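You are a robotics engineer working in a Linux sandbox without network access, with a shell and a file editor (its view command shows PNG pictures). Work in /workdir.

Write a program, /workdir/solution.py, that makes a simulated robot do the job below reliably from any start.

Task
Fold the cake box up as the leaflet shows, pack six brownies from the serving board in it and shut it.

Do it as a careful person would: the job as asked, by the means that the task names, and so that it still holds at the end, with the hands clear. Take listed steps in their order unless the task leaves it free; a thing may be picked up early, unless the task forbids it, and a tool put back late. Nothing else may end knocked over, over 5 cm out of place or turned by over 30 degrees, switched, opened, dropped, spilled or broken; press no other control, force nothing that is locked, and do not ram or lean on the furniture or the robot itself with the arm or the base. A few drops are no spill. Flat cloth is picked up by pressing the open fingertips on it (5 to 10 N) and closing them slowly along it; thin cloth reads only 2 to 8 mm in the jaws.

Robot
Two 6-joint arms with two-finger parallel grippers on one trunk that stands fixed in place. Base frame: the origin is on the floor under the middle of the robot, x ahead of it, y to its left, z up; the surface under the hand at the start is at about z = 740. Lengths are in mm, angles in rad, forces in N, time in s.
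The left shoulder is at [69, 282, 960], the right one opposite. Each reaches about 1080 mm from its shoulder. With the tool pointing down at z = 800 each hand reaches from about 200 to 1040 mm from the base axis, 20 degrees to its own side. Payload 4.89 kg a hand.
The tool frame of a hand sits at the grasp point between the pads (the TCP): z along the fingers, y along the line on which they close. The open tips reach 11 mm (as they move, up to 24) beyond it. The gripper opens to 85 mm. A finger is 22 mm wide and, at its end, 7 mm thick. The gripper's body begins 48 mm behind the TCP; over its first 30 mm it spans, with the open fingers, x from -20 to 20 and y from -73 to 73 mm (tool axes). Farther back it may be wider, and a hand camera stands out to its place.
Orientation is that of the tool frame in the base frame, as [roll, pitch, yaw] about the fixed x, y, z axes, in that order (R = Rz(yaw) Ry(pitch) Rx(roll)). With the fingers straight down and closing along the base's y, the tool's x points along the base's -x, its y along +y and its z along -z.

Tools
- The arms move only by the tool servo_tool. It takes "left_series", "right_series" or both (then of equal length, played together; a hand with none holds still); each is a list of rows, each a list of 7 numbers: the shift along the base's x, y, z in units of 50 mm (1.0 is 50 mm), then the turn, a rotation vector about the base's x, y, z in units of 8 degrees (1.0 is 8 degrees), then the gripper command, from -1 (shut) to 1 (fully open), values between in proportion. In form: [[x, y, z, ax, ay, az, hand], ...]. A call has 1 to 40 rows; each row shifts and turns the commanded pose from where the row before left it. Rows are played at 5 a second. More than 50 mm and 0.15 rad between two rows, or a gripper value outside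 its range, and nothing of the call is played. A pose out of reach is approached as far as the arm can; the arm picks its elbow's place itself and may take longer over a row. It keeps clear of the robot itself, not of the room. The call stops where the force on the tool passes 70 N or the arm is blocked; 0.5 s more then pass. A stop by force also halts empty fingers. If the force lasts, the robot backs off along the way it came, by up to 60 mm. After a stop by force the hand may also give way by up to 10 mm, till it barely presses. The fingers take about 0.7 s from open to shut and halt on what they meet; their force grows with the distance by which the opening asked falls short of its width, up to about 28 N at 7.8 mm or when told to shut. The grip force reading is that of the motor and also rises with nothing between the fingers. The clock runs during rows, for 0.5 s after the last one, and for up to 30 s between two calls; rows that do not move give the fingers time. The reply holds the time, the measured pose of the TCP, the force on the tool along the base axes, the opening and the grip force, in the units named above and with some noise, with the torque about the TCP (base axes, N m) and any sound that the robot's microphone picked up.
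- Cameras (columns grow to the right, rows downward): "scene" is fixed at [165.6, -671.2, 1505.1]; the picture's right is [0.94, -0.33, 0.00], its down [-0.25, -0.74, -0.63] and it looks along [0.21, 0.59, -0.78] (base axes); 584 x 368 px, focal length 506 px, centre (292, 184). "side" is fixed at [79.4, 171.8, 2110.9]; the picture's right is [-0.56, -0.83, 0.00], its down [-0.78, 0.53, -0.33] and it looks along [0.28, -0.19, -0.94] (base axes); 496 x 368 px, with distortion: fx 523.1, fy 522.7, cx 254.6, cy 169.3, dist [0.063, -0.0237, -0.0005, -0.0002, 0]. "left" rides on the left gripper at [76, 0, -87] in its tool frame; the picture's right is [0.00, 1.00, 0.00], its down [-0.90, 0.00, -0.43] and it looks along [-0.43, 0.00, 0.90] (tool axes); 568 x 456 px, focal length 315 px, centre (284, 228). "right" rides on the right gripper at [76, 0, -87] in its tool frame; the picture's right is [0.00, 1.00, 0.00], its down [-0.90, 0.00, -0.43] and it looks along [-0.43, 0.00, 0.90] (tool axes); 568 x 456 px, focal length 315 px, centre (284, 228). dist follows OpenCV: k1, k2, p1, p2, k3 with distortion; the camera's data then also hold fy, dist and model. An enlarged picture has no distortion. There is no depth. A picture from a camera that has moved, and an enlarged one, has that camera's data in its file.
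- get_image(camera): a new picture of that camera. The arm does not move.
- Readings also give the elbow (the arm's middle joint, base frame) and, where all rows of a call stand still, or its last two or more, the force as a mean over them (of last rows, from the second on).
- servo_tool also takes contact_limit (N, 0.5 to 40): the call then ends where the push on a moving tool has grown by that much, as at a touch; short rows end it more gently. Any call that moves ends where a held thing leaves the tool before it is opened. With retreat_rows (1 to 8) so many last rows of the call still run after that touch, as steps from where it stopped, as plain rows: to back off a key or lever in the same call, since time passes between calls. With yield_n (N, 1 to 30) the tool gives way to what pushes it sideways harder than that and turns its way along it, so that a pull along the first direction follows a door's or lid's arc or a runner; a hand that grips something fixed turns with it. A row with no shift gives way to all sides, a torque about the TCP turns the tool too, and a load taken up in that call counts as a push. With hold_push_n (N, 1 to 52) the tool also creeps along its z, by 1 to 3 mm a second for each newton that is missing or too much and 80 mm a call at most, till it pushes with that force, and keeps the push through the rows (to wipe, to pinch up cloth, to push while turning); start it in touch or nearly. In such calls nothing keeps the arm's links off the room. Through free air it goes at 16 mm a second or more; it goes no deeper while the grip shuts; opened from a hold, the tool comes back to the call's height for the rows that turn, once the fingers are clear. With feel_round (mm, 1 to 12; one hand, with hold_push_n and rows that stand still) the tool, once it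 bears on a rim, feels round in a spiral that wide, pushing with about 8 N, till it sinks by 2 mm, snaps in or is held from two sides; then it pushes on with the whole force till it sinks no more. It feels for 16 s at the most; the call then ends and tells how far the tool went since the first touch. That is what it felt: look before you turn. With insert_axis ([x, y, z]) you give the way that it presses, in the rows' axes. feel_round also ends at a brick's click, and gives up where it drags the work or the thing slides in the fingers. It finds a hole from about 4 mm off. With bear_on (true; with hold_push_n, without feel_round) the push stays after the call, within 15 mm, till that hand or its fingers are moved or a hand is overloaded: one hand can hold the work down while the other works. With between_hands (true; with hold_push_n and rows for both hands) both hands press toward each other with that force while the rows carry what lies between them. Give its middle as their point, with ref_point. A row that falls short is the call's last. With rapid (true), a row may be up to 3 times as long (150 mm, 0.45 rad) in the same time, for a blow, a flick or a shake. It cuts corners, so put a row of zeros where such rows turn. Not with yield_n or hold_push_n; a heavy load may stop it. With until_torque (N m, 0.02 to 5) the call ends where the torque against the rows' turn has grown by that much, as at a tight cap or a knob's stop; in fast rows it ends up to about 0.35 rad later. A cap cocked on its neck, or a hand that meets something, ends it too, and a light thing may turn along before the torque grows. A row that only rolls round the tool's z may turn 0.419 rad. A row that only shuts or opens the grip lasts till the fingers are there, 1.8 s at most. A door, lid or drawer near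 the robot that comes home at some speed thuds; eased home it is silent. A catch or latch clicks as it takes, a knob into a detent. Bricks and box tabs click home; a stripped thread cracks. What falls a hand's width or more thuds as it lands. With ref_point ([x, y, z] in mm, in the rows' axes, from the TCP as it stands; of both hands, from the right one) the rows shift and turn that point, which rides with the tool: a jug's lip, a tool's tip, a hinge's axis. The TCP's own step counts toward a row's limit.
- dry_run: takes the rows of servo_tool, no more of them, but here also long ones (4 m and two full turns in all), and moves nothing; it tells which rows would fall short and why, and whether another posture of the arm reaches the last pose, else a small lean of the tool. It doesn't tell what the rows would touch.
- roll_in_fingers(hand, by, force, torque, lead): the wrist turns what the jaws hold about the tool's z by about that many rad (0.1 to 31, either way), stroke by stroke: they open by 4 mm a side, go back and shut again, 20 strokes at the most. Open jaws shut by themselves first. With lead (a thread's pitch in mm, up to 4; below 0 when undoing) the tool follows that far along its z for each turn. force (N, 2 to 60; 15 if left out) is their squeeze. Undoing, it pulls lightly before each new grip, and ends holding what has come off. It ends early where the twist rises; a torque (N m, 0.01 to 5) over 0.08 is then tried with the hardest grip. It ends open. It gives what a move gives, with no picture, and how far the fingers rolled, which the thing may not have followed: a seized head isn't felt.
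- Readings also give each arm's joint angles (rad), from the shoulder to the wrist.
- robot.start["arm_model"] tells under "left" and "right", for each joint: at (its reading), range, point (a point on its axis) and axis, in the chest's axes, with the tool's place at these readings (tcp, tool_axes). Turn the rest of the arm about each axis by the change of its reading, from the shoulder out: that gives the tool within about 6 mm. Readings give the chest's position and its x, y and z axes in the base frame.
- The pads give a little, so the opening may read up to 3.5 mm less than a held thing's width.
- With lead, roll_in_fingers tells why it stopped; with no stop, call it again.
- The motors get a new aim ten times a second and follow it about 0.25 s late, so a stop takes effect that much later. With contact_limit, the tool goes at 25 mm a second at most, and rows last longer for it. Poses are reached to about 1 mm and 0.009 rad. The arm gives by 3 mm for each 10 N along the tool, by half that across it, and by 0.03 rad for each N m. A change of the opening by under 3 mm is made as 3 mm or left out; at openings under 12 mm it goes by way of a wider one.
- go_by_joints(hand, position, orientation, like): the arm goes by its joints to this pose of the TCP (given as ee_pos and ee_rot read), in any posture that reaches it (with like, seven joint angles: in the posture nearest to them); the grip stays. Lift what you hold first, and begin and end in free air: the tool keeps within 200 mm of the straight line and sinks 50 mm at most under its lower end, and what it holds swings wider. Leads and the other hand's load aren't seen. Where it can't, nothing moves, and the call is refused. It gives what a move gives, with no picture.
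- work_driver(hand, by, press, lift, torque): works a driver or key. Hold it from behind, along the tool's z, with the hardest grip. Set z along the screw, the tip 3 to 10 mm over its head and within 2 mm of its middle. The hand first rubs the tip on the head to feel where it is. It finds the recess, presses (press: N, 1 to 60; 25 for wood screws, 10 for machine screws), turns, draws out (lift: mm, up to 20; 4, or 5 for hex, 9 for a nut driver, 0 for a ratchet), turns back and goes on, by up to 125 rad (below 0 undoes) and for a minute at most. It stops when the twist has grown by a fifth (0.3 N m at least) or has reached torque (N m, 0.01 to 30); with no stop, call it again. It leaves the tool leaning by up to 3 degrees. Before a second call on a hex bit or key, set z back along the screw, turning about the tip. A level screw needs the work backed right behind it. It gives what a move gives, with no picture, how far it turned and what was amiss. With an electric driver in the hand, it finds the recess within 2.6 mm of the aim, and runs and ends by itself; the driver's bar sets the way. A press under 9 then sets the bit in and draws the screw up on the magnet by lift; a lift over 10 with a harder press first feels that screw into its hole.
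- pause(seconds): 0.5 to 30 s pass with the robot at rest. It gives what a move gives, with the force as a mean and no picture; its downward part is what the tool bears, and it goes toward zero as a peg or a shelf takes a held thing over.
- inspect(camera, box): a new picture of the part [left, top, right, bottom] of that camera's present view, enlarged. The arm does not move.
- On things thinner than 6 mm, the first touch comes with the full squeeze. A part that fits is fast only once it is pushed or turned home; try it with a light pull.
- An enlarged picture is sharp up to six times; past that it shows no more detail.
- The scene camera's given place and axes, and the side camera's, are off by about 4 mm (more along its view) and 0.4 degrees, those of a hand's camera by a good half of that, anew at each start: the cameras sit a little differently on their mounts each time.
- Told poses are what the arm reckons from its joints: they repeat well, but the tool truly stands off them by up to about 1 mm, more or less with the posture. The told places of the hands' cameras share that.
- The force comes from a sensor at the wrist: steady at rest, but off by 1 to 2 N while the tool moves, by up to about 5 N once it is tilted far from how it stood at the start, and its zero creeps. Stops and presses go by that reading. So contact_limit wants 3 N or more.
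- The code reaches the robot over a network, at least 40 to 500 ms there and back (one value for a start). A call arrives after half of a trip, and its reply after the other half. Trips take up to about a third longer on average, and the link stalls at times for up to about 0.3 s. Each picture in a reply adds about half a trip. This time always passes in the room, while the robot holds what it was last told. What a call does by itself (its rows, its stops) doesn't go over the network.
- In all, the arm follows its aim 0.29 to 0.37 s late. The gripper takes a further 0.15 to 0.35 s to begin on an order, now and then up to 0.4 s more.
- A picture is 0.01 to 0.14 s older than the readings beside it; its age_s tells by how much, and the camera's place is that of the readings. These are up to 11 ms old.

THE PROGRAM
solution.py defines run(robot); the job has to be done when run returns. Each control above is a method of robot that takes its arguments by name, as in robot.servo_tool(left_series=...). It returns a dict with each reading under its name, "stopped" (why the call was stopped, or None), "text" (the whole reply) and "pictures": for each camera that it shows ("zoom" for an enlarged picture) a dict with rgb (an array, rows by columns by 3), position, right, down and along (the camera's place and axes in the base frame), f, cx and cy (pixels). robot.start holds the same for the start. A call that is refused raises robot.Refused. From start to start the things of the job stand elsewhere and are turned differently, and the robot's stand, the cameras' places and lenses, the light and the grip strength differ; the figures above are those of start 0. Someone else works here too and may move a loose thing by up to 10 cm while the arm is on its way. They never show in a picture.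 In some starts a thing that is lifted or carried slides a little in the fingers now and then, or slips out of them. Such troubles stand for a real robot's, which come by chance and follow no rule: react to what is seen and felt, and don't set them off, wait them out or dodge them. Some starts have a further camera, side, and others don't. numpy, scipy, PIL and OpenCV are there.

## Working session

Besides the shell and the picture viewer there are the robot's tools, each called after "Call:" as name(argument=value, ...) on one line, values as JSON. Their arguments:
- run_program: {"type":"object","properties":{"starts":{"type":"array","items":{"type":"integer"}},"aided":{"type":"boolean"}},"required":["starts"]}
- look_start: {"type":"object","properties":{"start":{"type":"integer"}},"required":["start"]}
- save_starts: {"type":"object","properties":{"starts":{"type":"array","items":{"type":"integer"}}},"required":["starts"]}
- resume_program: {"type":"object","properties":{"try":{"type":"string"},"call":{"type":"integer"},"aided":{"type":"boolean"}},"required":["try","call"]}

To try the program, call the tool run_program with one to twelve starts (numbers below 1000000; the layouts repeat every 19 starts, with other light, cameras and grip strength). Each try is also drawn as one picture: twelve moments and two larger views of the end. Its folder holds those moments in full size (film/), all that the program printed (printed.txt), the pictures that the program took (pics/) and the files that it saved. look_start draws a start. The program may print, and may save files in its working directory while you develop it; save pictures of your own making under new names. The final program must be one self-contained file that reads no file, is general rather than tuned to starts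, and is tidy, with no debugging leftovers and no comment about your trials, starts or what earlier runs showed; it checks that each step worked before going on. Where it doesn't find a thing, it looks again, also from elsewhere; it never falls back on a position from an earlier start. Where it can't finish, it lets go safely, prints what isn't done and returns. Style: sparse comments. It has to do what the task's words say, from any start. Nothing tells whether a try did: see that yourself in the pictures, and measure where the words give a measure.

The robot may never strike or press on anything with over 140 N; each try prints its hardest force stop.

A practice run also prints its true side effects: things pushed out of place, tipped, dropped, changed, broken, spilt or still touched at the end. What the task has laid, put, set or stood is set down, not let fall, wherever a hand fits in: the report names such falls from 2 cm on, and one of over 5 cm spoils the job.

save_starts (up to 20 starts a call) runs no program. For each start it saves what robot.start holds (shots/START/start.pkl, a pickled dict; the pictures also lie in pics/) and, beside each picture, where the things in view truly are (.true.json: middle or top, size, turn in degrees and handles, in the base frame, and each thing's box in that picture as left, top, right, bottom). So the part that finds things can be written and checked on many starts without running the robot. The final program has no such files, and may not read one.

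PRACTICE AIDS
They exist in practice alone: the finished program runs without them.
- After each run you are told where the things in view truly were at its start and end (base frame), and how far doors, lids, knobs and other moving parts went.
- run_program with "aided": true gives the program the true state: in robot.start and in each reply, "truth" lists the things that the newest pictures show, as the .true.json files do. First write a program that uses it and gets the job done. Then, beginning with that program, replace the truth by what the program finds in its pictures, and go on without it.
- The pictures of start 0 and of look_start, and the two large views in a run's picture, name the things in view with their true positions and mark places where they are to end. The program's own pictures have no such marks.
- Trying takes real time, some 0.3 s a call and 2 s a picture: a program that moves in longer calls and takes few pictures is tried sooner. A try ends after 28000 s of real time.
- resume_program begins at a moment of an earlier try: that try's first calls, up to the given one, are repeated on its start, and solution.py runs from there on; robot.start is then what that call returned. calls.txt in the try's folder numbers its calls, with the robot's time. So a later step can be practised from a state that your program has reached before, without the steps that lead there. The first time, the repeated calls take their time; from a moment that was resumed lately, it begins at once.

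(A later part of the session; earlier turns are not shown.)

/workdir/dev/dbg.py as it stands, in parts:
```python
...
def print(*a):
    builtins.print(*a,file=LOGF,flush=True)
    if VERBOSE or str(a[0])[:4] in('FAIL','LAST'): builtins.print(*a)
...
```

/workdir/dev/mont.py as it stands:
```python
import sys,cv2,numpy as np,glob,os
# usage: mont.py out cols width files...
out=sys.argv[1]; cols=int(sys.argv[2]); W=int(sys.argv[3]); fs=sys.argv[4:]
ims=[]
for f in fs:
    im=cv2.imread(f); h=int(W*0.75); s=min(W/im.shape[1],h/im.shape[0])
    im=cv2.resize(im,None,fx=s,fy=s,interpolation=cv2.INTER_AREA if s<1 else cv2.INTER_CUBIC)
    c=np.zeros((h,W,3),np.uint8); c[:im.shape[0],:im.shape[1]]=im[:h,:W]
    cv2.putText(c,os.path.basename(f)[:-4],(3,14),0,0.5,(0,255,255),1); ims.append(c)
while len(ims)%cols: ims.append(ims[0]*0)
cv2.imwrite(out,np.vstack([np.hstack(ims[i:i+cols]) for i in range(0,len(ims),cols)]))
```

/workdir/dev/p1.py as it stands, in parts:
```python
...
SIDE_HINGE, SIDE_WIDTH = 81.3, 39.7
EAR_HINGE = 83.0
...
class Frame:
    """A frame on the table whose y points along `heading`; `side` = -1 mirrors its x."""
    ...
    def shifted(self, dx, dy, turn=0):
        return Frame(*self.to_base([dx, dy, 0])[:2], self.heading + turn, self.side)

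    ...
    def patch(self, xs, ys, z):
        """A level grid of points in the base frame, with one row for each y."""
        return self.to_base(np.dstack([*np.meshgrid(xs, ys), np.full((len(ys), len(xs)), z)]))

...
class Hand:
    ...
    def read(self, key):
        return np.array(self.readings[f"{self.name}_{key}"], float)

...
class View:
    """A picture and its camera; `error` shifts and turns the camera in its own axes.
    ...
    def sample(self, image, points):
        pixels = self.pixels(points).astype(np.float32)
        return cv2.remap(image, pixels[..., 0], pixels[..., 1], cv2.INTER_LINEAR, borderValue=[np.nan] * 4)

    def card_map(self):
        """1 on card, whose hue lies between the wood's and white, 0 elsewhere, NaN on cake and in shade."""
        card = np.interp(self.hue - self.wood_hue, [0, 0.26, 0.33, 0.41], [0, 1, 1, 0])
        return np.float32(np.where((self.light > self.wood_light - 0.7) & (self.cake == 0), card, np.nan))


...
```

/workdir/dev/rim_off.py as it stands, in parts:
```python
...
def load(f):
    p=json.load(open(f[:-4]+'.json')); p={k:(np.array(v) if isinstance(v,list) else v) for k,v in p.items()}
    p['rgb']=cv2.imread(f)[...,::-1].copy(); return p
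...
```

```bash
cd /workdir && cat dev/p1.py
```

```text
"""Fold the cake box as its leaflet shows, pack six brownies in it and shut it.

One hand holds the card down while the other folds. Card springs back, so each crease is
bent well past the angle at which it is to rest. Lengths are in mm, angles in degrees.
"""
import re
from contextlib import suppress
from itertools import product

import cv2
import numpy as np
from scipy.optimize import least_squares
from scipy.spatial.transform import Rotation

TABLE = 740.0
NEAR, BACK, UP = np.eye(3)

# The blank in its own frame: x across, y toward the lid, z up from the table.
CARD = 3.0
SIDE_HINGE, SIDE_WIDTH = 81.3, 39.7
EAR_HINGE = 83.0
FRONT_HINGE, BACK_HINGE, WALL = -86.5, 86.6, 39.0
WING_HINGE, WING_WIDTH = 77.0, 31.5
LID_LENGTH, FLAP_WIDTH = 163.2, 30.2
FLAP_HINGE = BACK_HINGE + WALL + LID_LENGTH

BROWNIE, BROWNIE_HEIGHT = 38.0, 22.0
BOARD_LENGTH, BOARD_WIDTH, BOARD_HEIGHT = 440.0, 75.0, 8.0

# Half the breadth of a fingertip, measured across the line on which the fingers close.
FINGER = 11.0


class Stuck(Exception):
    """A step did not work out."""


def sin(angle):
    return np.sin(np.radians(angle))


def cos(angle):
    return np.cos(np.radians(angle))


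def polar(radius, angle):
    return radius * np.array([cos(angle), sin(angle)])


def bearing(vector):
    return np.degrees(np.arctan2(vector[1], vector[0]))


def wrap(angle, period=360):
    return (angle + period / 2) % period - period / 2


def unit(vector):
    return np.asarray(vector, float) / np.linalg.norm(vector)


def rotation(vector):
    return Rotation.from_rotvec(vector).as_matrix()


def tip_reach(opening):
    return np.interp(opening, [0, 20, 45, 65, 85], [23.7, 23.5, 21.5, 17.5, 11.0])


def tip_of(pose):
    return pose[0] + pose[1][:, 2] * tip_reach(pose[2])


def raised(pose, height):
    return pose[0] + UP * height, *pose[1:]


class Frame:
    """A frame on the table whose y points along `heading`; `side` = -1 mirrors its x."""

    def __init__(self, x, y, heading, side=1):
        self.origin, self.heading, self.side = np.array([x, y, TABLE]), heading, side
        self.axes = np.array([[side * sin(heading), cos(heading), 0],
                              [-side * cos(heading), sin(heading), 0], [0, 0, 1]])

    def shifted(self, dx, dy, turn=0):
        return Frame(*self.to_base([dx, dy, 0])[:2], self.heading + turn, self.side)

    def squared_to(self, other, turn=0):
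        """This frame, turned by quarter turns till it points about like `other`, and on by `turn`."""
        heading = other.heading + wrap(self.heading - other.heading, 90) + turn
        return Frame(*self.origin[:2], heading, other.side)

    def to_base(self, points):
        return np.asarray(points, float) @ self.axes.T + self.origin

    def from_base(self, points):
        return (np.asarray(points, float) - self.origin) @ self.axes

    def patch(self, xs, ys, z):
        """A level grid of points in the base frame, with one row for each y."""
        return self.to_base(np.dstack([*np.meshgrid(xs, ys), np.full((len(ys), len(xs)), z)]))

    def pose(self, at, opening=0, lean=0, toward=BACK, camera=NEAR):
        """The hand with the middle of its fingertips at `at`, leaning to the side `toward`."""
        z = self.axes @ (-unit(toward) * sin(lean) - UP * cos(lean))
        y = unit(np.cross(z, self.axes @ camera))
        return self.to_base(at) - z * tip_reach(opening), np.c_[np.cross(y, z), y, z], opening

    def grip(self, z, opening, lean):
        """The hand round what stands at the origin, with the lowest corner of its fingertips at z."""
        return self.pose([-5 * sin(lean), 0, z + FINGER * sin(lean)], opening, lean, NEAR)

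    def jaws(self, one, other):
        """The hand with the inner corners of its fingertips at two points (y, z)."""
        front, back = sorted((np.array(one, float), np.array(other, float)), key=lambda p: p[0])
        return self.pose([0, *(front + back) / 2], np.linalg.norm(back - front), -bearing(back - front))


# ---------------------------------------------------------------- arms


class Arm:
    """Kinematics and rough shape of one arm."""

    JOINTS = [0, 1, 3, 4, 5, 6]

    def __init__(self, model, chest):
        self.zero, self.limits, self.points, self.axes = (
            np.array(model[key], float)[self.JOINTS] for key in ("at", "range", "point", "axis"))
        self.points += chest
        self.limits[2, 0] += 0.25  # short of a straight elbow
        self.axes /= np.linalg.norm(self.axes, axis=1, keepdims=True)
        self.tcp = np.add(model["tcp"], chest)
        self.tool = Rotation.from_matrix(np.transpose(model["tool_axes"])).as_matrix()

    def forward(self, joints):
        turned, shift, points, axes = np.eye(3), np.zeros(3), [], []
        for point, axis, turn in zip(self.points, self.axes,
                                     rotation(self.axes * (joints - self.zero)[:, None])):
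            points.append(turned @ point + shift)
            axes.append(turned @ axis)
            shift, turned = shift + turned @ (point - turn @ point), turned @ turn
        return turned @ self.tcp + shift, turned @ self.tool, np.array(points), np.array(axes)

    def inverse(self, joints, pose):
        """Joints for the pose, near the given ones, and their margin (rad; below 0: no reach)."""
        for _ in range(30):
            tcp, tool, points, axes = self.forward(joints)
            error = np.r_[pose[0] - tcp, 300 * Rotation.from_matrix(pose[1] @ tool.T).as_rotvec()]
            if np.linalg.norm(error) < 0.5:
                break
            jacobian = np.r_[np.cross(axes, tcp - points).T, 300 * axes.T]
            step = jacobian.T @ np.linalg.solve(jacobian @ jacobian.T + 25 * np.eye(6), error)
            joints = joints + step * min(1, 0.3 / np.abs(step).max())
        else:
            return joints, -1.0
        wrist_radius = np.linalg.norm((points[4] - points[0])[:2])
        return joints, min(*(joints - self.limits[:, 0]), *(self.limits[:, 1] - joints),
                           abs(np.sin(joints[4])), (wrist_radius - 160) / 150)

    def capsules(self, joints, opening):
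        tcp, tool, points, axes = self.forward(joints)
        tip, y, spread = tip_reach(opening), opening / 2, opening / 85
        hand = [((0, 0, -80), (0, 0, -270), 42), ((40, 0, -120), (80, 0, -100), 25),
                ((-43, 0, -92), (-43, 0, -110), 22)]
        for s in (-1, 1):
            hand += [((0, s * (y + 3), tip - 8), (0, s * (y + 5), tip - 42), 12),
                     ((0, s * (y + 5), tip - 45), (0, s * 20, -70), 19),
                     ((0, s * (y + 18), tip - 52), (0, s * (53 + 12 * spread), -62 - 22 * spread), 17)]
        out = axes[1] * np.sign(axes[1] @ (points[1] - points[0]))
        elbow = points[2] + out * ((points[1] - points[2]) @ out)
        down = axes[4] * np.sign(axes[4] @ (tcp - points[4]))
        links = [(points[4] - 15 * down, points[4] + 100 * down), (points[4], points[3] - 15 * out),
                 (points[3], points[2]), (points[2], elbow + 15 * out), (elbow, points[1])]
        return (np.r_[np.array([part[:2] for part in hand]) @ tool.T + tcp, links],
                np.r_[[part[2] for part in hand], 45, 45, 45, 62, 60])


def clearance(one, other):
    """The smallest gap between two sets of capsules."""
    u, v = np.diff(one[0], axis=1), np.diff(other[0], axis=1).transpose(1, 0, 2)
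    w = one[0][:, None, 0] - other[0][None, :, 0]
    uu, vv, uv, uw, vw = ((a * b).sum(-1) for a, b in ((u, u), (v, v), (u, v), (u, w), (v, w)))
    s = np.clip((uv * vw - uw * vv) / np.maximum(uu * vv - uv * uv, 1e-6), 0, 1)
    t = np.clip((uv * s + vw) / vv, 0, 1)
    s = np.clip((uv * t - uw) / uu, 0, 1)
    gap = np.linalg.norm(w + u * s[..., None] - v * t[..., None], axis=-1)
    return (gap - one[1][:, None] - other[1]).min()


class Hand:
    """One hand, moved through poses (TCP, tool axes, opening)."""

    def __init__(self, robot, name, readings):
        self.robot, self.name, self.readings = robot, name, readings
        self.arm = Arm(readings["arm_model"][name], readings["chest position"])
        self.aim = (*self.measured(), self.read("gripper_width").clip(0, 85))
        self.other, self.clicks, self.push = None, 0, 0
        self.camera_error, self.wood_hues = np.zeros(6), []

    def read(self, key):
        return np.array(self.readings[f"{self.name}_{key}"], float)

    def measured(self):
        return self.read("ee_pos"), Rotation.from_euler("xyz", self.read("ee_rot")).as_matrix()

    def joints(self):
        return self.read("joint angles")[Arm.JOINTS]

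    def tip(self):
        return tip_of((*self.measured(), self.aim[2]))

    def wait(self):
        self.readings.update(self.robot.pause(seconds=0.6))

    def force(self):
        self.wait()
        return self.read("mean force")

    def is_gripping(self):
        """The fingers bear on something, however lightly."""
        forces = []
        for _ in range(5):
            self.wait()
            forces.append(self.read("grasp_force"))
        return np.mean(forces) > 0.45

    def view(self):
        self.readings.update(self.robot.get_image(camera=self.name))
        view = View(self.readings["pictures"][self.name], self.camera_error, self.wood_hues)
        self.wood_hues = view.wood_hues
        return view

    def overhang(self, view):
        """How far along the fingers a held brownie's face toward the camera is seen to reach."""
        tcp, tool = self.measured()
        face = [[(BROWNIE / 2 - 1, y, z) for y in range(-8, 9, 4)] for z in np.arange(12, 55, 0.5)]
        return 12 + 0.5 * np.cumprod(view.sample(view.dark, tcp + face @ tool.T).mean(1) > 0.5).sum()

    def offset(self, shift, opening=None):
        return self.aim[0] + shift, self.aim[1], self.aim[2] if opening is None else opening

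    def path(self, poses, step):
        path = [self.aim]
        for tcp, tool, opening in poses:
            tcp0, tool0, opening0 = path[-1]
            turn = Rotation.from_matrix(tool @ tool0.T).as_rotvec()
            count = int(np.ceil(max(np.linalg.norm(tcp - tcp0) / step, np.linalg.norm(turn) / 0.13, 0.5)))
            for k in np.arange(1, count + 1) / count:
                path.append((tcp0 + k * (tcp - tcp0), rotation(k * turn) @ tool0,
                             opening0 + k * (opening - opening0)))
        return path[1:]

    def postures(self, path):
        joints = self.joints()
        for pose in path:
            joints, margin = self.arm.inverse(joints, pose)
            yield margin, self.arm.capsules(joints, pose[2])

    def ease(self, poses, other=None):
        """How well the arm goes through the poses, with the other hand where it is or at `other`.

        Below 0 it meets a joint's limit or the other arm; at 1 it has room to spare.
        """
        *_, (limit, obstacle) = self.other.postures(self.other.path([other or self.other.aim], 60))
        postures = list(self.postures(self.path(poses, 40)))
        if other:
            postures = postures[len(self.path(poses[:1], 40)) - 1:]
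        return min(1, limit / 0.4 if other else 1,
                   *(min(margin / 0.4, clearance(shape, obstacle) / 20) for margin, shape in postures))

    def move(self, *poses, **options):
        if self.ease(poses) < 0:
            raise Stuck(f"the {self.name} arm has no room for a move")
        self.other.keep_pressing()
        return self.play(*poses, **options)

    def play(self, *poses, step=40, rest=0, **options):
        """Go through the poses, `step` mm a row. Tells whether a touch ended the move."""
        path, self.push = self.path(poses, step), options.get("hold_push_n", 0)
        path += path[-1:] * rest
        while path:
            rows = [[*(b[0] - a[0]) / 50, *Rotation.from_matrix(b[1] @ a[1].T).as_rotvec(degrees=True) / 8,
                     np.clip(b[2] / 42.5 - 1, -1, 1)] for a, b in zip([self.aim] + path, path[:40])]
            reply = self.robot.servo_tool(**{self.name + "_series": np.array(rows).tolist()}, **options)
            self.readings.update(reply)
            self.clicks += "".join(re.findall(r"heard:.*", reply["text"])).count("click")
            if not reply["stopped"]:
                self.aim, path = path[len(rows) - 1], path[len(rows):]
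                continue
            row = re.search(r"row (\d+)", reply["stopped"])
            done = min(int(row[1]), len(rows)) if row else len(rows)
            self.aim = (*self.measured(), path[done - 1][2])
            if "left the tool" in reply["stopped"]:
                path = self.path(path[done:], max(step, 5))
            elif "contact_limit" in options:
                return True
            else:
                raise Stuck(f"the {self.name} hand was stopped: {reply['stopped']}")
        return False

    def touch(self, pose):
        touched = self.move(pose, step=1.5, contact_limit=3)
        self.wait()
        self.aim = (*self.measured(), self.aim[2])
        return touched

    def press(self, force):
        self.play(self.aim, rest=5, hold_push_n=force, bear_on=True, insert_axis=[0, 0, -1])
        self.aim = (*self.measured(), self.aim[2])

    def keep_pressing(self):
        """A press can lapse while the other hand works."""
        if self.push and self.read("contact_force")[2] < self.push / 2:
            self.press(self.push)

    def let_go(self, shift=(0, 0, 0), step=8):
        """End a press. Its aim lay deeper than the hand, so the aim is taken anew in free air."""
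        self.move(self.offset(UP * 30), self.offset(UP * 36 + shift), step=step, rest=3)
        self.aim = (*self.measured(), self.aim[2])

    def release(self):
        self.move(self.offset(0, 46), rest=3)
        self.move(self.offset(UP * 70), step=20)

    def withdraw(self):
        """Set down a brownie, if one is held, let go and rise."""
        self.aim = (*self.measured(), self.aim[2])
        if BROWNIE - 3.5 < self.aim[2] < BROWNIE:
            self.play(self.offset(UP * (TABLE + 3 - self.tip()[2])), step=3, contact_limit=4)
        self.play(self.offset(0, min(85, self.aim[2] + 12)), rest=3)
        self.play(self.offset(UP * max(0, TABLE + 220 - self.tip()[2])), step=10)

    def travel(self, pose, height=70):
        """Go to a pose, round the other hand and with the fingertips at least `height` up on the way."""
        ends = [raised(end, max(0, TABLE + height - tip_of(end)[2])) for end in (self.aim, pose)]
        ways = [[*ends, pose]]
        if self.ease(ways[0]) < 0.6:
            away = unit(((ends[0][0] + ends[1][0]) / 2 - self.other.aim[0]) * (1, 1, 0))
            ways += [[ends[0], *((end[0] + shift, *end[1:]) for end in ends), ends[1], pose]
                     for shift in (away * 50, away * 100)]
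        self.move(*max(ways, key=lambda way: self.ease(way) - len(way) / 50), rest=1)


# ---------------------------------------------------------------- vision


class View:
    """A picture and its camera; `error` shifts and turns the camera in its own axes.

    `wood_hues` are the table's hues in that camera's earlier pictures.
    """

    def __init__(self, picture, error=np.zeros(6), wood_hues=()):
        self.picture = picture
        self.place(error)
        self.rgb = np.asarray(picture["rgb"], np.float32) + 2
        smooth = np.log(cv2.GaussianBlur(self.rgb, (0, 0), 1.0))
        self.hue, self.light = smooth[..., 2] - smooth[..., 0], smooth[..., 1]
        self.green = self.light - (smooth[..., 0] + smooth[..., 2]) / 2
        lit = self.light > np.percentile(self.light, 80) - 0.6
        # The table is the warmest of the colours that fill much of the picture.
        hues = self.hue[lit]
        hue = np.percentile(hues, 4)
        for _ in range(4):
            hue = np.percentile(hues[(hues > hue - 0.1) & (hues < hue + 0.2)], 40)
        self.wood_hues = [*wood_hues, hue + 0.015]
        self.wood_hue = sorted(self.wood_hues)[len(self.wood_hues) // 4]
        # Overexposed card looks white: where red is clipped, nothing counts as paler than card.
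        excess = np.maximum(self.hue - self.wood_hue - 0.3, 0) * (smooth[..., 0] > np.log(251))
        self.hue -= excess
        self.rgb[..., 0] *= np.exp(excess)
        wood = lit & (np.abs(self.hue - self.wood_hue) < 0.08)
        self.wood_light, self.wood_green = np.median(self.light[wood]), np.median(self.green[wood])
        # A brownie's top is reddish brown.
        self.cake = np.float32((self.light < self.wood_light - 0.15) & (self.hue < self.wood_hue + 0.33)
                               & (self.green < self.wood_green - 0.065))
        self.dark = np.maximum(self.cake, self.light < self.wood_light - 1.45)

    def place(self, error):
        told = np.transpose([self.picture[key] for key in ("right", "down", "along")])
        self.origin = self.picture["position"] + told @ error[:3]
        self.axes = told @ rotation(error[3:])

    def pixels(self, points):
        local = (points - self.origin) @ self.axes
        return (self.picture["f"] * local[..., :2] / np.maximum(local[..., 2:], 1)
                + [self.picture["cx"] - 0.5, self.picture["cy"] - 0.5])

    def points(self, pixels, z):
        """Where the pixels' rays meet the level z."""
        flat = (pixels - np.array([self.picture["cx"] - 0.5, self.picture["cy"] - 0.5])) / self.picture["f"]
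        rays = flat @ self.axes[:, :2].T + self.axes[:, 2]
        return self.origin + rays * ((z - self.origin[2]) / rays[..., 2])[..., None]

    def sample(self, image, points):
        pixels = self.pixels(points).astype(np.float32)
        return cv2.remap(image, pixels[..., 0], pixels[..., 1], cv2.INTER_LINEAR, borderValue=[np.nan] * 4)

    def card_map(self):
        """1 on card, whose hue lies between the wood's and white, 0 elsewhere, NaN on cake and in shade."""
        card = np.interp(self.hue - self.wood_hue, [0, 0.26, 0.33, 0.41], [0, 1, 1, 0])
        return np.float32(np.where((self.light > self.wood_light - 0.7) & (self.cake == 0), card, np.nan))


def outline(*corners, z=CARD, sides=(1, -1)):
    """Points and outward normals along a line that has the card on its left, and its mirror image."""
    rows = []
    for a, b in zip(np.array(corners, float), np.array(corners[1:], float)):
        along, length = unit(b - a), np.linalg.norm(b - a)
        for t in np.arange(2 + (length - 4) % 4 / 2, length - 1.9, 4):
            x, y = a + along * t
            rows += [(s * x, y, z, s * along[1], -along[0], 0) for s in sides]
    return np.array(rows)


def side_outline(s):
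    return outline((84.7, -133.5), (109, -133.5), (119.5, -113.5), (119.5, -83), (121, -83), (121, 83),
                   (119.5, 83), (119.5, 108), (109, 128), (84.7, 128), sides=[s])


def wing_outline(s):
    return outline((85, 133.1), (93, 139.6), (101, 149.6), (108.5, 163.6), (108.5, 270), (77, 282), sides=[s])


FRONT = outline((0, -169.5), (28, -169.5), (31, -172.5), (59, -172.5), (62, -169.5), (76.5, -169.5),
                (79.5, -132.3))
FRONT_WALL = outline((83.5, -125.5), (83.5, -96))
SLOTS = np.r_[outline((27, -77.3), (63.5, -77.3)), outline((63.5, -81.7), (27, -81.7))]
BACK_WALL = outline((83, 96), (83, 125.6))
FLAP = outline((72, 288.8), (61, 319), (0, 319))
LID = np.r_[wing_outline(1), wing_outline(-1), FLAP]
BLANK = np.r_[FRONT, side_outline(1), side_outline(-1), LID]
FRONT_RIM = outline((0, -88), (80.9, -88), z=41.5)
RIM = np.r_[FRONT_RIM, outline((80.9, -88), (80.9, 80), z=41.5)]


def search(views, edges, frame, radius, turns):
    """The frame, within `radius` of the given one, in which level edges match the pictures best."""
    cell, middle = 4.0, edges[:, :3].mean(0)
    arm = int(np.linalg.norm(edges[:, :3] - middle, axis=1).max() / cell) + 5
    half = int(radius / cell) + arm
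    centre = frame.to_base(middle)
    xs, ys = np.mgrid[-half:half + 1, -half:half + 1]
    grid = centre + cell * np.dstack([xs, ys, np.zeros_like(xs)])
    maps = np.array([view.sample(view.card_map(), grid) for view in views]) - 0.5
    card = (np.nansum(maps, 0) / np.maximum(np.isfinite(maps).sum(0), 1)).astype(np.float32)
    best = (-1, frame)
    for turn in turns:
        axes = frame.shifted(0, 0, turn).axes
        kernel = np.zeros((2 * arm + 1,) * 2, np.float32)
        for out in (-11, -5, 5, 11):
            cells = np.rint((edges[:, :3] + out * edges[:, 3:] - middle) @ axes.T / cell).astype(int) + arm
            np.add.at(kernel, (cells[:, 0], cells[:, 1]), -np.sign(out) / (2 * len(edges)))
        score = cv2.filter2D(card, -1, kernel)[arm:-arm, arm:-arm]
        if score.max() > best[0]:
            found = grid[arm:-arm, arm:-arm][np.unravel_index(score.argmax(), score.shape)] - axes @ middle
            best = (score.max(), Frame(*found[:2], frame.heading + turn, frame.side))
    return best


def find_edges(view, frame, edges, reach):
    """Which edge points show a step from card to wood within `reach`, and at which pixels."""
    offsets = np.arange(-reach - 2, reach + 2.1, 0.5)
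    points, normals = frame.to_base(edges[:, :3]), edges[:, 3:] @ frame.axes.T
    lines = points[:, None] + normals[:, None] * offsets[:, None]
    rgb = np.mean([view.sample(view.rgb, lines + t * np.cross(UP, normals)[:, None])
                   for t in (-1.5, -0.5, 0.5, 1.5)], 0)
    red = rgb[..., 0]
    pale = (rgb[..., 2] * np.exp(-view.wood_hue) - red) / 0.33
    inside = sum(pale[:, k:k - 8] for k in range(4)) / 4
    outside = sum(pale[:, k + 5:pale.shape[1] + k - 3] for k in range(4)) / 4
    level = red[:, 1:-7]
    # Upright faces catch warm light from the table and look less pale.
    least = np.where(edges[:, 2:3] > CARD, 0.3, 0.55)
    plausible = ((inside > least * level) & (inside < 1.6 * level) & (outside < 0.5 * level)
                 & (red[:, 7:-1] > 0.25 * level) & (level > 0.55 * np.exp(view.wood_light)))
    step = np.nan_to_num(inside - outside)
    peak = np.where(plausible, step, 0).argmax(1).clip(1, step.shape[1] - 2)
    rows = np.arange(len(edges))
    before, top, after = (step[rows, peak + k] for k in (-1, 0, 1))
    found = plausible[rows, peak] & (top > 0.45 * level[rows, peak]) & (top >= np.maximum(before, after))
    at = offsets[peak + 4] + 0.25 * (after - before) / np.maximum(2 * top - before - after, 1e-3)
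    beyond = points[:, None] + normals[:, None] * np.add.outer(at, [6, 9, 12])[..., None]
    found &= np.nansum(view.sample(view.cake, beyond), 1) < 1.5
    return found, view.pixels(points + normals * at[:, None])[found]


def fit(views, frame, edges, calibrate=False):
    """Refine a frame on the edges in the views of one camera, with that camera's error if asked.

    Returns the frame, the error and which edge points were seen in their place.
    """
    error = np.zeros(6 if calibrate else 0)
    spread = np.array([100, 100, 100, 3, 3, 8, 0.005, 0.005, 0.005])[:3 + len(error)]

    def misfit(values, matches, slack):
        moved, gaps = frame.shifted(*values[:3]), []
        for view, (found, pixels) in zip(views, matches):
            if calibrate:
                view.place(values[3:])
            seen = moved.from_base(view.points(pixels, TABLE + edges[found, 2]))
            gaps.extend(((seen - edges[found, :3]) * edges[found, 3:]).sum(1))
        return np.r_[slack * np.arctan(np.divide(gaps, slack)), 2 * values / spread]

    for reach in (14, 10, 6, 3):
        matches = [find_edges(view, frame, edges, reach) for view in views]
        values = least_squares(misfit, np.r_[0, 0, 0, error], args=(matches, reach / 2), x_scale="jac").x
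        misfit(values, matches, 1)
        frame, error = frame.shifted(*values[:3]), values[3:]
    return frame, error, np.any([find_edges(view, frame, edges, 2)[0] for view in views], 0)


def firmness(edges, seen):
    """How many of the seen edge points' worth fix a frame in its worst direction."""
    points, normals = edges[seen, :3] - edges[:, :3].mean(0), edges[seen, 3:]
    rows = np.c_[normals[:, :2], np.cross(points, normals)[:, 2] / 60]
    return np.linalg.eigvalsh(rows.T @ rows)[0]


def lid_behind(view, frame):
    """The tray looks alike from all sides: its back is the side beyond which there is more card."""
    def card_beyond(turned):
        behind = turned.patch(np.arange(-60, 61, 10), np.arange(100, 141, 10), 41)
        return max(0, np.nansum(view.sample(view.card_map(), behind) - 0.5))

    return max((frame.shifted(0, 0, turn) for turn in (0, 90, -90, 180)), key=card_beyond)


class Brownie(Frame):
    """A brownie on some level. If it stands on a side, it is thin along its x."""

    def __init__(self, x, y, heading, level, stands=False):
        super().__init__(x, y, heading)
        self.level, self.stands = level, stands
        self.size = np.roll([BROWNIE, BROWNIE, BROWNIE_HEIGHT], 1 if stands else 0)

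    def corners(self):
        """The centres of its rounded corners."""
        middle = UP * (self.level + self.size[2] / 2)
        return self.to_base(middle + np.array(list(product((-1, 1), repeat=3))) * (self.size / 2 - 3))

    def share_seen(self, view):
        """How much of its top's middle looks like cake in a view."""
        xs, ys = (np.linspace(7 - half, half - 7, 9) for half in self.size[:2] / 2)
        return view.sample(view.cake, self.patch(xs, ys, self.level + self.size[2])).mean()


def find_brownies(view, floor=lambda point: BOARD_HEIGHT):
    """The brownies in a view, fitted to their outlines; `floor` gives the level under a point."""
    mask = view.dark.astype(np.uint8)
    for operation in (cv2.MORPH_CLOSE, cv2.MORPH_OPEN):
        mask = cv2.morphologyEx(mask, operation, np.ones((3, 3)))
    count, labels = cv2.connectedComponents(mask)
    with_top = np.flatnonzero(np.bincount(labels[view.cake > 0], minlength=count) > 30)
    cut_off = np.r_[0, labels[0], labels[-1], labels[:, 0], labels[:, -1]]
    directions, found = polar(1, np.arange(0, 360, 10)), []
    for label in np.setdiff1d(with_top, cut_off):
        pixels = np.argwhere(labels == label)[:, ::-1].astype(float)
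        middle = view.points(pixels.mean(0), TABLE + 20)
        scale = (middle - view.origin) @ view.axes[:, 2] / view.picture["f"]
        if not (scale > 0 and 0.4 < len(pixels) * (scale / BROWNIE) ** 2 < 3):
            continue
        z, extent = floor(middle), (pixels @ directions).max(0)

        def misfit(values, stands):
            corners = view.pixels(Brownie(*values[:3], z, stands).corners())
            return np.r_[(extent - (corners @ directions).max(0)) * scale - values[3], 2 * (values[3] - 2)]

        fits = [(least_squares(misfit, [*middle[:2], turn, 2], loss="soft_l1", args=[stands]), stands)
                for stands, turns in ((False, (0, 30, 60)), (True, (0, 45, 90, 135))) for turn in turns]
        best, stands = min(fits, key=lambda each: each[0].cost)
        if best.fun.std() < 0.8 + scale / 2 and abs(best.x[3] - 2) < 1.5 + scale:
            found.append(Brownie(*best.x[:3], z, stands))
    return found
```

```bash
cd /workdir && mkdir -p /tmp/ends && rm -f /tmp/ends/*; for d in runs/216_start*; do cp $(ls $d/pics/*.png | tail -1) /tmp/ends/$(basename $d).png; done; python dev/mont.py /tmp/ends.png 4 400 /tmp/ends/*.png; ls runs/216_start364 runs/216_start364/film
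```

```text
runs/216_start364:
calls.txt
film
film.png
pics
printed.txt
solution.py

runs/216_start364/film:
00_0s.png
01_33s.png
02_75s.png
03_118s.png
04_170s.png
05_245s.png
06_304s.png
07_430s.png
08_599s.png
09_740s.png
10_868s.png
11_996s.png
```

View /tmp/ends.png

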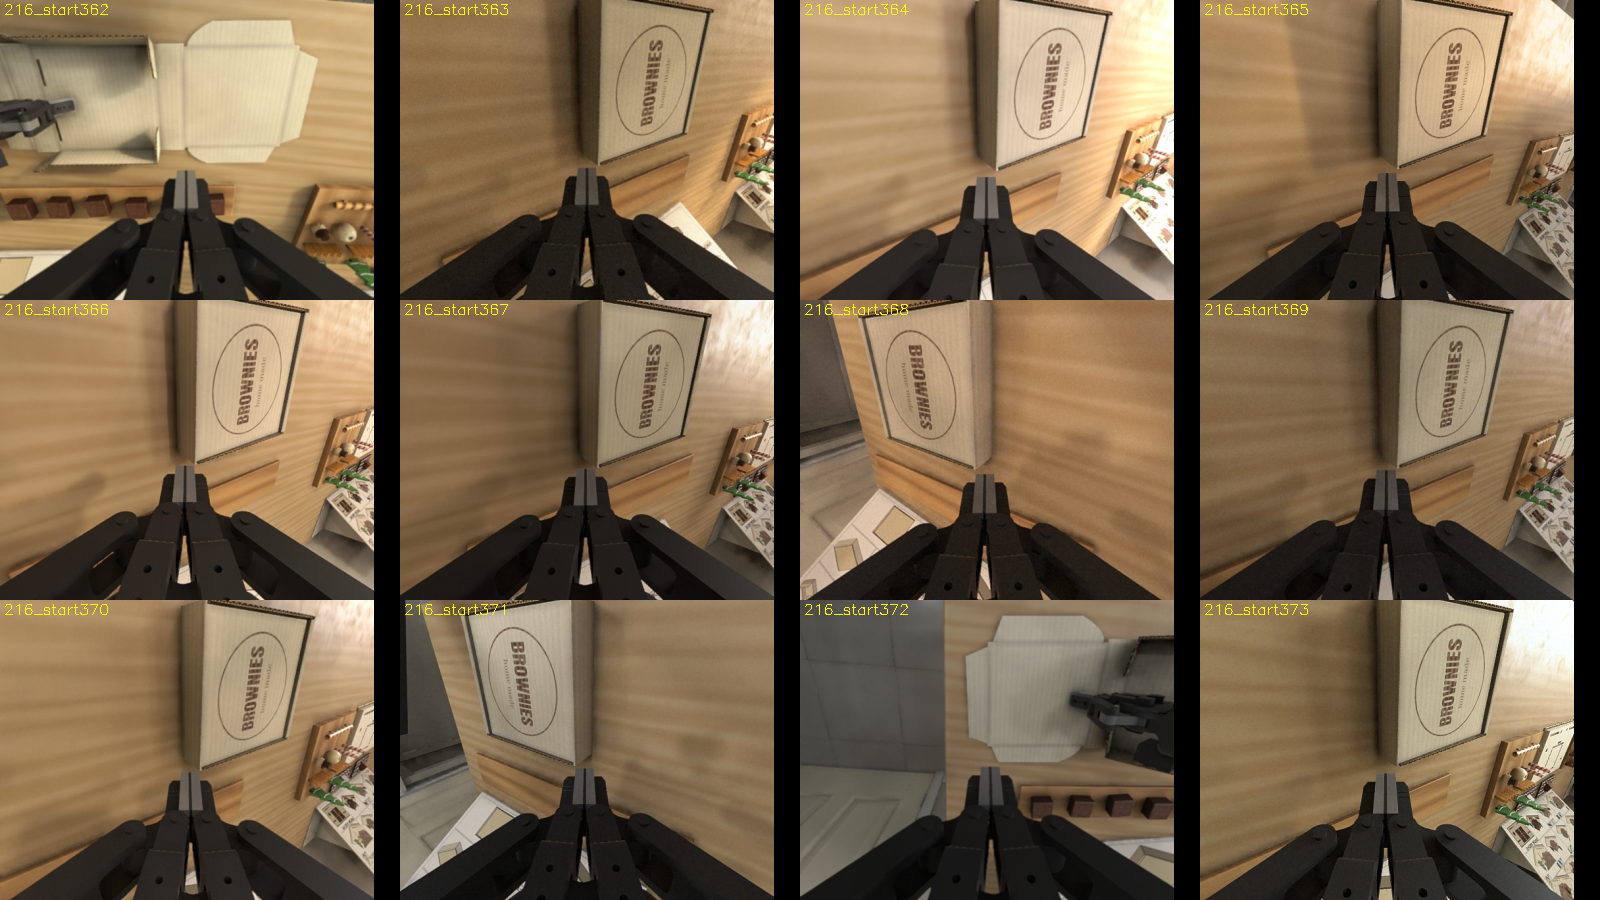

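```bash
cd /workdir && cat runs/216_start372/printed.txt; sed -n 205,222p runs/216_start372/calls.txt | cut -c1-300; cat dev/ear_eval.py; cat dev/rim_off.py; cat dev/mk.py
```

```text
Stopped, as the right hand was stopped: stopped in row 6 (right hand): the force on the tool passed its limit at 70 N (the readings are from after the stop); the commanded pose is now the measured one. Not done: folding the lid's wings and flap, pressing the tabs home, packing the brownies, shutting the box.
205 574.0 s servo_tool
206 577.0 s servo_tool
207 579.4 s servo_tool
208 583.1 s servo_tool
209 585.1 s servo_tool
210 586.5 s pause
211 588.2 s servo_tool
212 589.7 s pause
213 594.6 s servo_tool
214 596.5 s servo_tool
215 599.5 s servo_tool
216 604.8 s servo_tool
217 607.5 s servo_tool
218 612.9 s servo_tool
exec(open('/workdir/dev/rim_off.py').read().split("if __name__")[0])
import pickle
def score(v,box,s,end):
    ears = [box.shifted(s * SIDE_HINGE, end * EAR_HINGE, turn * s * end * box.side) for turn in (-15, -9, -3, 3)]
    lines = np.vstack([ear.patch(-s * np.arange(6, 37), np.arange(-6, 7), 40) for ear in ears])
    light = np.log(v.sample(v.rgb, lines).sum(2))
    return np.median(np.abs(light[:, 6:] + light[:, :-6] - 2 * light[:, 3:-3]), 1).max()
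if __name__=='__main__':
  P,N=[],[]
  for run,rows in sum((pickle.load(open(f,'rb')) for f in ('/tmp/ear_a.pk','/tmp/ear_b.pk')),[]):
    for end in (1,-1):
        rs=[r for r in rows if r[4]==end]
        if end==-1: rs=[r for r in rs if r[0]>max([q[0] for q in rows if q[4]==1],default=999)]
        if len(rs)<2: continue
        for r,L in ((rs[-1],P),(rs[-2],N)):
            v=View(load(r[1]),np.zeros(6),r[2])
            for s in (1,-1): L.append((round(float(score(v,Frame(*r[3]),s,end)),2),r[1][5:].replace('/pics',''),s,end,r))
  pickle.dump((P,N),open('/tmp/ear_pn.p','wb'))
  print(len(P),len(N)); print([p[:4] for p in sorted(P)[:12]]); print([p[:4] for p in sorted(N)[::-1][:14]])
  print(np.percentile([p[0] for p in P],[1,5,25,50])*100,np.percentile([p[0] for p in N],[50,75,90,95])*100)
import sys,json,glob,os; sys.path.insert(0,'/workdir/dev')
import numpy as np, cv2
src=open('/workdir/dev/p1.py').read()+open('/workdir/dev/p2.py').read(); exec(src)
np.set_printoptions(precision=1,suppress=True,linewidth=220)
def load(f):
    p=json.load(open(f[:-4]+'.json')); p={k:(np.array(v) if isinstance(v,list) else v) for k,v in p.items()}
    p['rgb']=cv2.imread(f)[...,::-1].copy(); return p
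def views_of(run,cam):
    hues=[]; out={}
    for f in sorted(glob.glob(run+'/pics/*_%s.png'%cam))[1:]:
        v=View(load(f),np.zeros(6),hues); hues=v.wood_hues; out[int(os.path.basename(f)[:3])]=v
    return out
def draw(v,frame,edges,seen,name):
    im=cv2.resize(v.picture['rgb'][...,::-1],None,fx=3,fy=3,interpolation=cv2.INTER_CUBIC)
    for p,s in zip(v.pixels(frame.to_base(edges[:,:3])),seen): cv2.circle(im,tuple(int(round(x)) for x in (p*3+1)),2,(0,255,0) if s else (0,0,255),-1)
    cv2.imwrite(name,im[:820,150:1050])
if __name__=='__main__':
  for run,F,ns in (('runs/215_start351',Frame(658,94,223,1),(219,222,225,228,231)),('runs/215_start354',Frame(646,93,229,1),(217,220,223,226,229))):
    V=views_of(run,'left')
    print([round(h,2) for h in V[ns[-1]].wood_hues])
    for n in ns:
        v=V[n]; fr,_,seen=fit([v],F,RIM)
        print(n,'hue %.2f'%v.wood_hue,F.from_base(fr.origin)[:2],'%.1f'%(fr.heading-F.heading),'firm %.1f'%firmness(RIM,seen),'front',seen[:40].sum(),'near',seen[40::2].sum(),'far',seen[41::2].sum())
        draw(v,fr,RIM,seen,'/tmp/r_%d.png'%n)
"""mk.py last [run first] [extra.py]: build solution.py with harness"""
import sys,json,glob
a=sys.argv[1:]; at=[int(x[1:]) for x in a if x[0]=='@']; a=[x for x in a if x[0]!='@']; extra=[x for x in a if x.endswith('.py')]; a=[x for x in a if x not in extra]
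last=int(a[0]); R=None; first=0
if len(a)>1:
    d=glob.glob("/workdir/runs/%03d_start%s"%(int(a[1].split(":")[0]),(a[1].split(":")+["*"])[1]))[0]; first=int(a[2]); R=json.load(open(glob.glob(d+'/**/state.json',recursive=True)[0]))[a[2]]; print(d.split('/')[-1],'call',R['call'])
if at: R['call']=at[0]; R['aim']=None
src=''.join(open('/workdir/dev/'+f).read() for f in ['p1.py','p2.py','dbg.py']+extra)+'\nFIRST,LAST,RESUME=%r,%r,%r\n'%(first,last,R)
compile(src,'s','exec'); open('/workdir/solution.py','w').write(src)
```

```bash
cd /workdir && cat > /tmp/ev.py <<'E'
exec(open('/workdir/dev/ear_eval.py').read().split("if __name__")[0])
P,N=pickle.load(open('/tmp/ear_pn.p','rb'))
for end in (1,-1):
    p=np.array([x[0] for x in P if x[3]==end]); n=np.array([x[0] for x in N if x[3]==end])
    print(end,len(p),len(n),np.sort(p)[:8],np.sort(n)[::-1][:14]*100)
tiles=[]
def tile(x):
    r=x[4]; v=View(load(r[1]),np.zeros(6),r[2]); box=Frame(*r[3]); s,end=x[2],x[3]
    g=box.patch(s*np.arange(20,135,0.6),end*np.arange(40,140,0.6),40)
    im=np.nan_to_num(v.sample(v.rgb,g))[...,::-1].clip(0,255).astype(np.uint8).copy()
    cv2.putText(im,'%.2f %d %d'%(x[0],s,end),(2,14),0,0.5,(0,255,0),1); cv2.putText(im,x[1][:16],(2,160),0,0.45,(0,255,0),1)
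    return im
rows=[[tile(x) for x in sorted(P,key=lambda x:x[0])[:8]],[tile(x) for x in sorted(N,key=lambda x:-x[0])[:8]],[tile(x) for x in sorted(N,key=lambda x:-x[0])[8:16]],[tile(x) for x in sorted([n for n in N if n[3]==1],key=lambda x:-x[0])[:8]]]
cv2.imwrite('/tmp/ear.png',np.vstack([np.hstack(r) for r in rows]))
E
python /tmp/ev.py
```

```text
Traceback (most recent call last):
  File "/tmp/ev.py", line 1, in <module>
    exec(open('/workdir/dev/ear_eval.py').read().split("if __name__")[0])
    ~~~~^^^^^^^^^^^^^^^^^^^^^^^^^^^^^^^^^^^^^^^^^^^^^^^^^^^^^^^^^^^^^^^^^
  File "<string>", line 1
    exec(open('/workdir/dev/rim_off.py').read().split("
                                                      ^
SyntaxError: unterminated string literal (detected at line 1)
```

View /tmp/ear.png

```text
The path /tmp/ear.png does not exist. Please provide a valid path.
```

```bash
cd /workdir && sed -i '1s#.*#exec(open("/workdir/dev/rim_off.py").read().split("if __name__")[0]); import pickle#' /tmp/ev.py && python /tmp/ev.py
```

```text
1 208 208 [0.1 0.2 0.2 0.2 0.3 0.3 0.3 0.3] [21. 16. 14. 12. 11. 11. 11. 10. 10. 10. 10. 10. 10. 10.]
-1 206 206 [0.2 0.2 0.3 0.3 0.3 0.3 0.3 0.3] [208. 126.  66.  64.  48.  48.  45.  42.  41.  27.  23.  23.  23.  23.]
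```

View /tmp/ear.png

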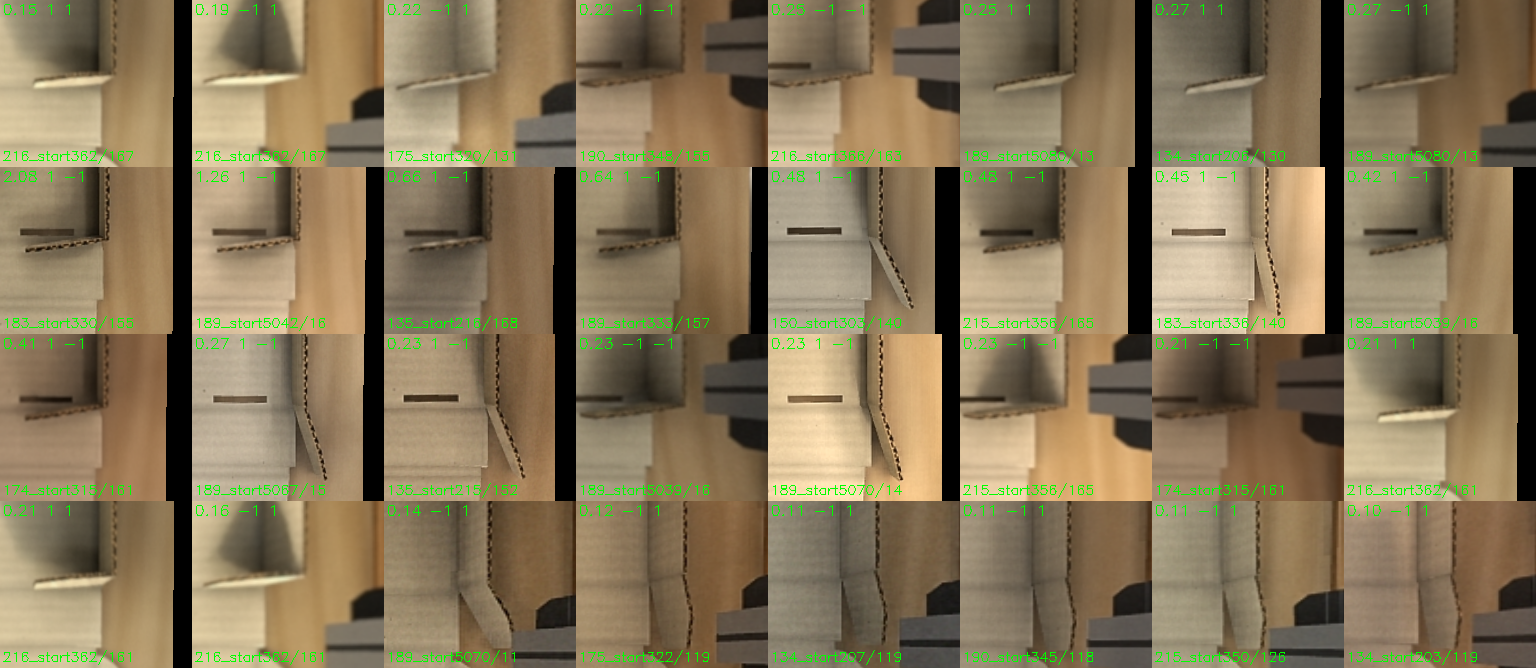

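```bash
cd /workdir && cat > dev/ear_eval2.py <<'E'
exec(open("/workdir/dev/rim_off.py").read().split("if __name__")[0]); import pickle
data=[]
def lines_of(box,s,end,ys,xs=np.arange(6,37)):
    ears = [box.shifted(s * SIDE_HINGE, end * EAR_HINGE, turn * s * end * box.side) for turn in (-15, -9, -3, 3)]
    return np.vstack([ear.patch(-s * xs, ys, 40) for ear in ears])
for run,rows in sum((pickle.load(open(f,'rb')) for f in ('/tmp/ear_a.pk','/tmp/ear_b.pk')),[]):
    for end in (1,-1):
        rs=[r for r in rows if r[4]==end]
        if end==-1: rs=[r for r in rs if r[0]>max([q[0] for q in rows if q[4]==1],default=999)]
        if len(rs)<2: continue
        rs=rs[-4:]
        out=[]
        for r in rs:
            v=View(load(r[1]),np.zeros(6),r[2]); box=Frame(*r[3])
            out.append((r[0],r[1],{s:v.sample(v.rgb,lines_of(box,s,end,np.arange(-10,11))).reshape(4,21,31,3) for s in (1,-1)},
               {s:(v.sample(v.card_map(),box.patch(s*np.arange(84,120),end*np.arange(84,135),30))) for s in (1,-1)},r))
        data.append((run,end,out))
pickle.dump(data,open('/tmp/ear_d.p','wb'))
import collections
print(collections.Counter((end,tuple(np.diff([o[0] for o in out]))) for _,end,out in data).most_common(40))
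E
time python dev/ear_eval2.py
```

```text
[((1, (np.int64(12),)), 87), ((-1, (np.int64(16),)), 87), ((1, (np.int64(11),)), 10), ((-1, (np.int64(17),)), 9), ((-1, (np.int64(15), np.int64(9))), 4), ((-1, (np.int64(16), np.int64(9))), 3), ((1, (np.int64(9), np.int64(12))), 2), ((1, (np.int64(10), np.int64(12))), 2), ((1, (np.int64(9), np.int64(13))), 1), ((1, (np.int64(12), np.int64(12), np.int64(6))), 1), ((1, (np.int64(13),)), 1)]
real	0m7.836s
user	0m7.636s
sys	0m0.348s
```

```bash
cd /workdir && cat > /tmp/ev2.py <<'E'
import pickle,numpy as np
data=pickle.load(open('/tmp/ear_d.p','rb'))
def split(end,out):
    d=np.diff([o[0] for o in out]); k=1 if (end==1 and len(d)==2) else 0
    return out[:k+1],out[k+1:]
def ridge(ch,gap,half=6):
    def f(a,b=None):
        L=np.log(a@ch); n=L.shape[1]; c=10
        ys=np.arange(c-half+3,c+half-2)
        return np.nanmax(np.median(np.abs(L[:,ys+gap]+L[:,ys-gap]-2*L[:,ys]),2))
    return f
def hue_ridge(gap):
    def f(a,b=None):
        L=np.log(a[...,2]/a[...,0]); ys=np.arange(7,14)
        return np.nanmax(np.median(L[:,ys+gap]+L[:,ys-gap]-2*L[:,ys],2))
    return f
def ptp(a,b=None):
    L=np.log(a.sum(3))[:,4:17]
    return np.nanmax(np.median(np.ptp(L,axis=1),1))
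def dridge(gap):
    def f(a,b):
        L=np.log(a.sum(3)/b.sum(3)); ys=np.arange(7,14)
        return np.nanmax(np.median(np.abs(L[:,ys+gap]+L[:,ys-gap]-2*L[:,ys]),2))
    return f
def low(ch,gap,q):
    def f(a,b=None):
        L=np.log(a@ch); ys=np.arange(7,14)
        return np.nanmax(np.percentile(np.abs(L[:,ys+gap]+L[:,ys-gap]-2*L[:,ys]).max(1),q,axis=1))
    return f
one=np.ones(3); blue=np.array([0,0,1.])
F={'cur':ridge(one,3),'blue3':ridge(blue,3),'blue4':ridge(blue,4),'blue5':ridge(blue,5),'sum5':ridge(one,5),'hue3':hue_ridge(3),'hue4':hue_ridge(4),'hue5':hue_ridge(5),'ptp':ptp,'low50':low(blue,3,50),'low25':low(blue,3,25),'low10':low(blue,3,10)}
for name,f in F.items():
    txt=name.ljust(6)
    for e in (1,-1):
        P,N=[],[]
        for run,end,out in data:
            if end!=e: continue
            n,p=split(end,out)
            for s in (1,-1):
                N+=[f(o[2][s]) for o in n]; P+=[f(o[2][s]) for o in p]
        txt+=' | P %s N %s'%(np.round(np.sort(P)[[0,1,2,5,20]],2),np.round(np.sort(N)[::-1][[0,1,2,5,20]],2))
    print(txt)
E
python /tmp/ev2.py
```

```text
cur    | P [0.29 0.31 0.31 0.36 0.46] N [0.23 0.23 0.23 0.2  0.17] | P [0.14 0.27 0.29 0.34 0.44] N [2.34 2.28 2.26 2.11 1.66]
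blue3  | P [0.37 0.41 0.46 0.5  0.65] N [0.26 0.25 0.24 0.22 0.19] | P [0.14 0.29 0.3  0.48 0.62] N [2.81 2.74 2.71 2.49 1.99]
blue4  | P [0.4  0.41 0.44 0.53 0.66] N [0.29 0.29 0.27 0.27 0.22] | P [0.21 0.3  0.35 0.47 0.59] N [2.82 2.66 2.62 2.47 2.1 ]
blue5  | P [0.4  0.46 0.5  0.57 0.69] N [0.34 0.31 0.31 0.29 0.25] | P [0.25 0.32 0.36 0.49 0.6 ] N [2.76 2.63 2.6  2.44 2.04]
sum5   | P [0.3  0.32 0.33 0.4  0.53] N [0.31 0.3  0.29 0.27 0.24] | P [0.25 0.3  0.31 0.35 0.43] N [2.34 2.24 2.2  2.09 1.72]
hue3   | P [0.05 0.22 0.22 0.26 0.34] N [0.05 0.05 0.05 0.04 0.03] | P [0.01 0.01 0.02 0.29 0.35] N [0.82 0.74 0.71 0.68 0.56]
hue4   | P [0.04 0.25 0.26 0.3  0.36] N [0.05 0.04 0.04 0.04 0.03] | P [0.01 0.01 0.02 0.35 0.4 ] N [0.73 0.72 0.7  0.64 0.54]
hue5   | P [0.07 0.14 0.27 0.3  0.38] N [0.06 0.05 0.05 0.04 0.03] | P [0.01 0.01 0.03 0.36 0.42] N [0.74 0.71 0.69 0.62 0.53]
ptp    | P [0.31 0.34 0.38 0.39 0.53] N [0.27 0.23 0.22 0.21 0.2 ] | P [0.29 0.31 0.31 0.4  0.52] N [1.33 1.26 1.25 1.19 0.96]
low50  | P [0.54 0.61 0.61 0.62 0.84] N [0.33 0.3  0.28 0.26 0.22] | P [0.25 0.35 0.37 0.62 0.72] N [2.81 2.78 2.71 2.49 2.02]
low25  | P [0.36 0.42 0.44 0.48 0.6 ] N [0.24 0.23 0.23 0.22 0.19] | P [0.19 0.21 0.24 0.43 0.56] N [0.39 0.36 0.35 0.33 0.28]
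low10  | P [0.22 0.31 0.32 0.33 0.46] N [0.22 0.21 0.21 0.19 0.16] | P [0.14 0.16 0.18 0.32 0.43] N [0.34 0.31 0.29 0.29 0.25]
```

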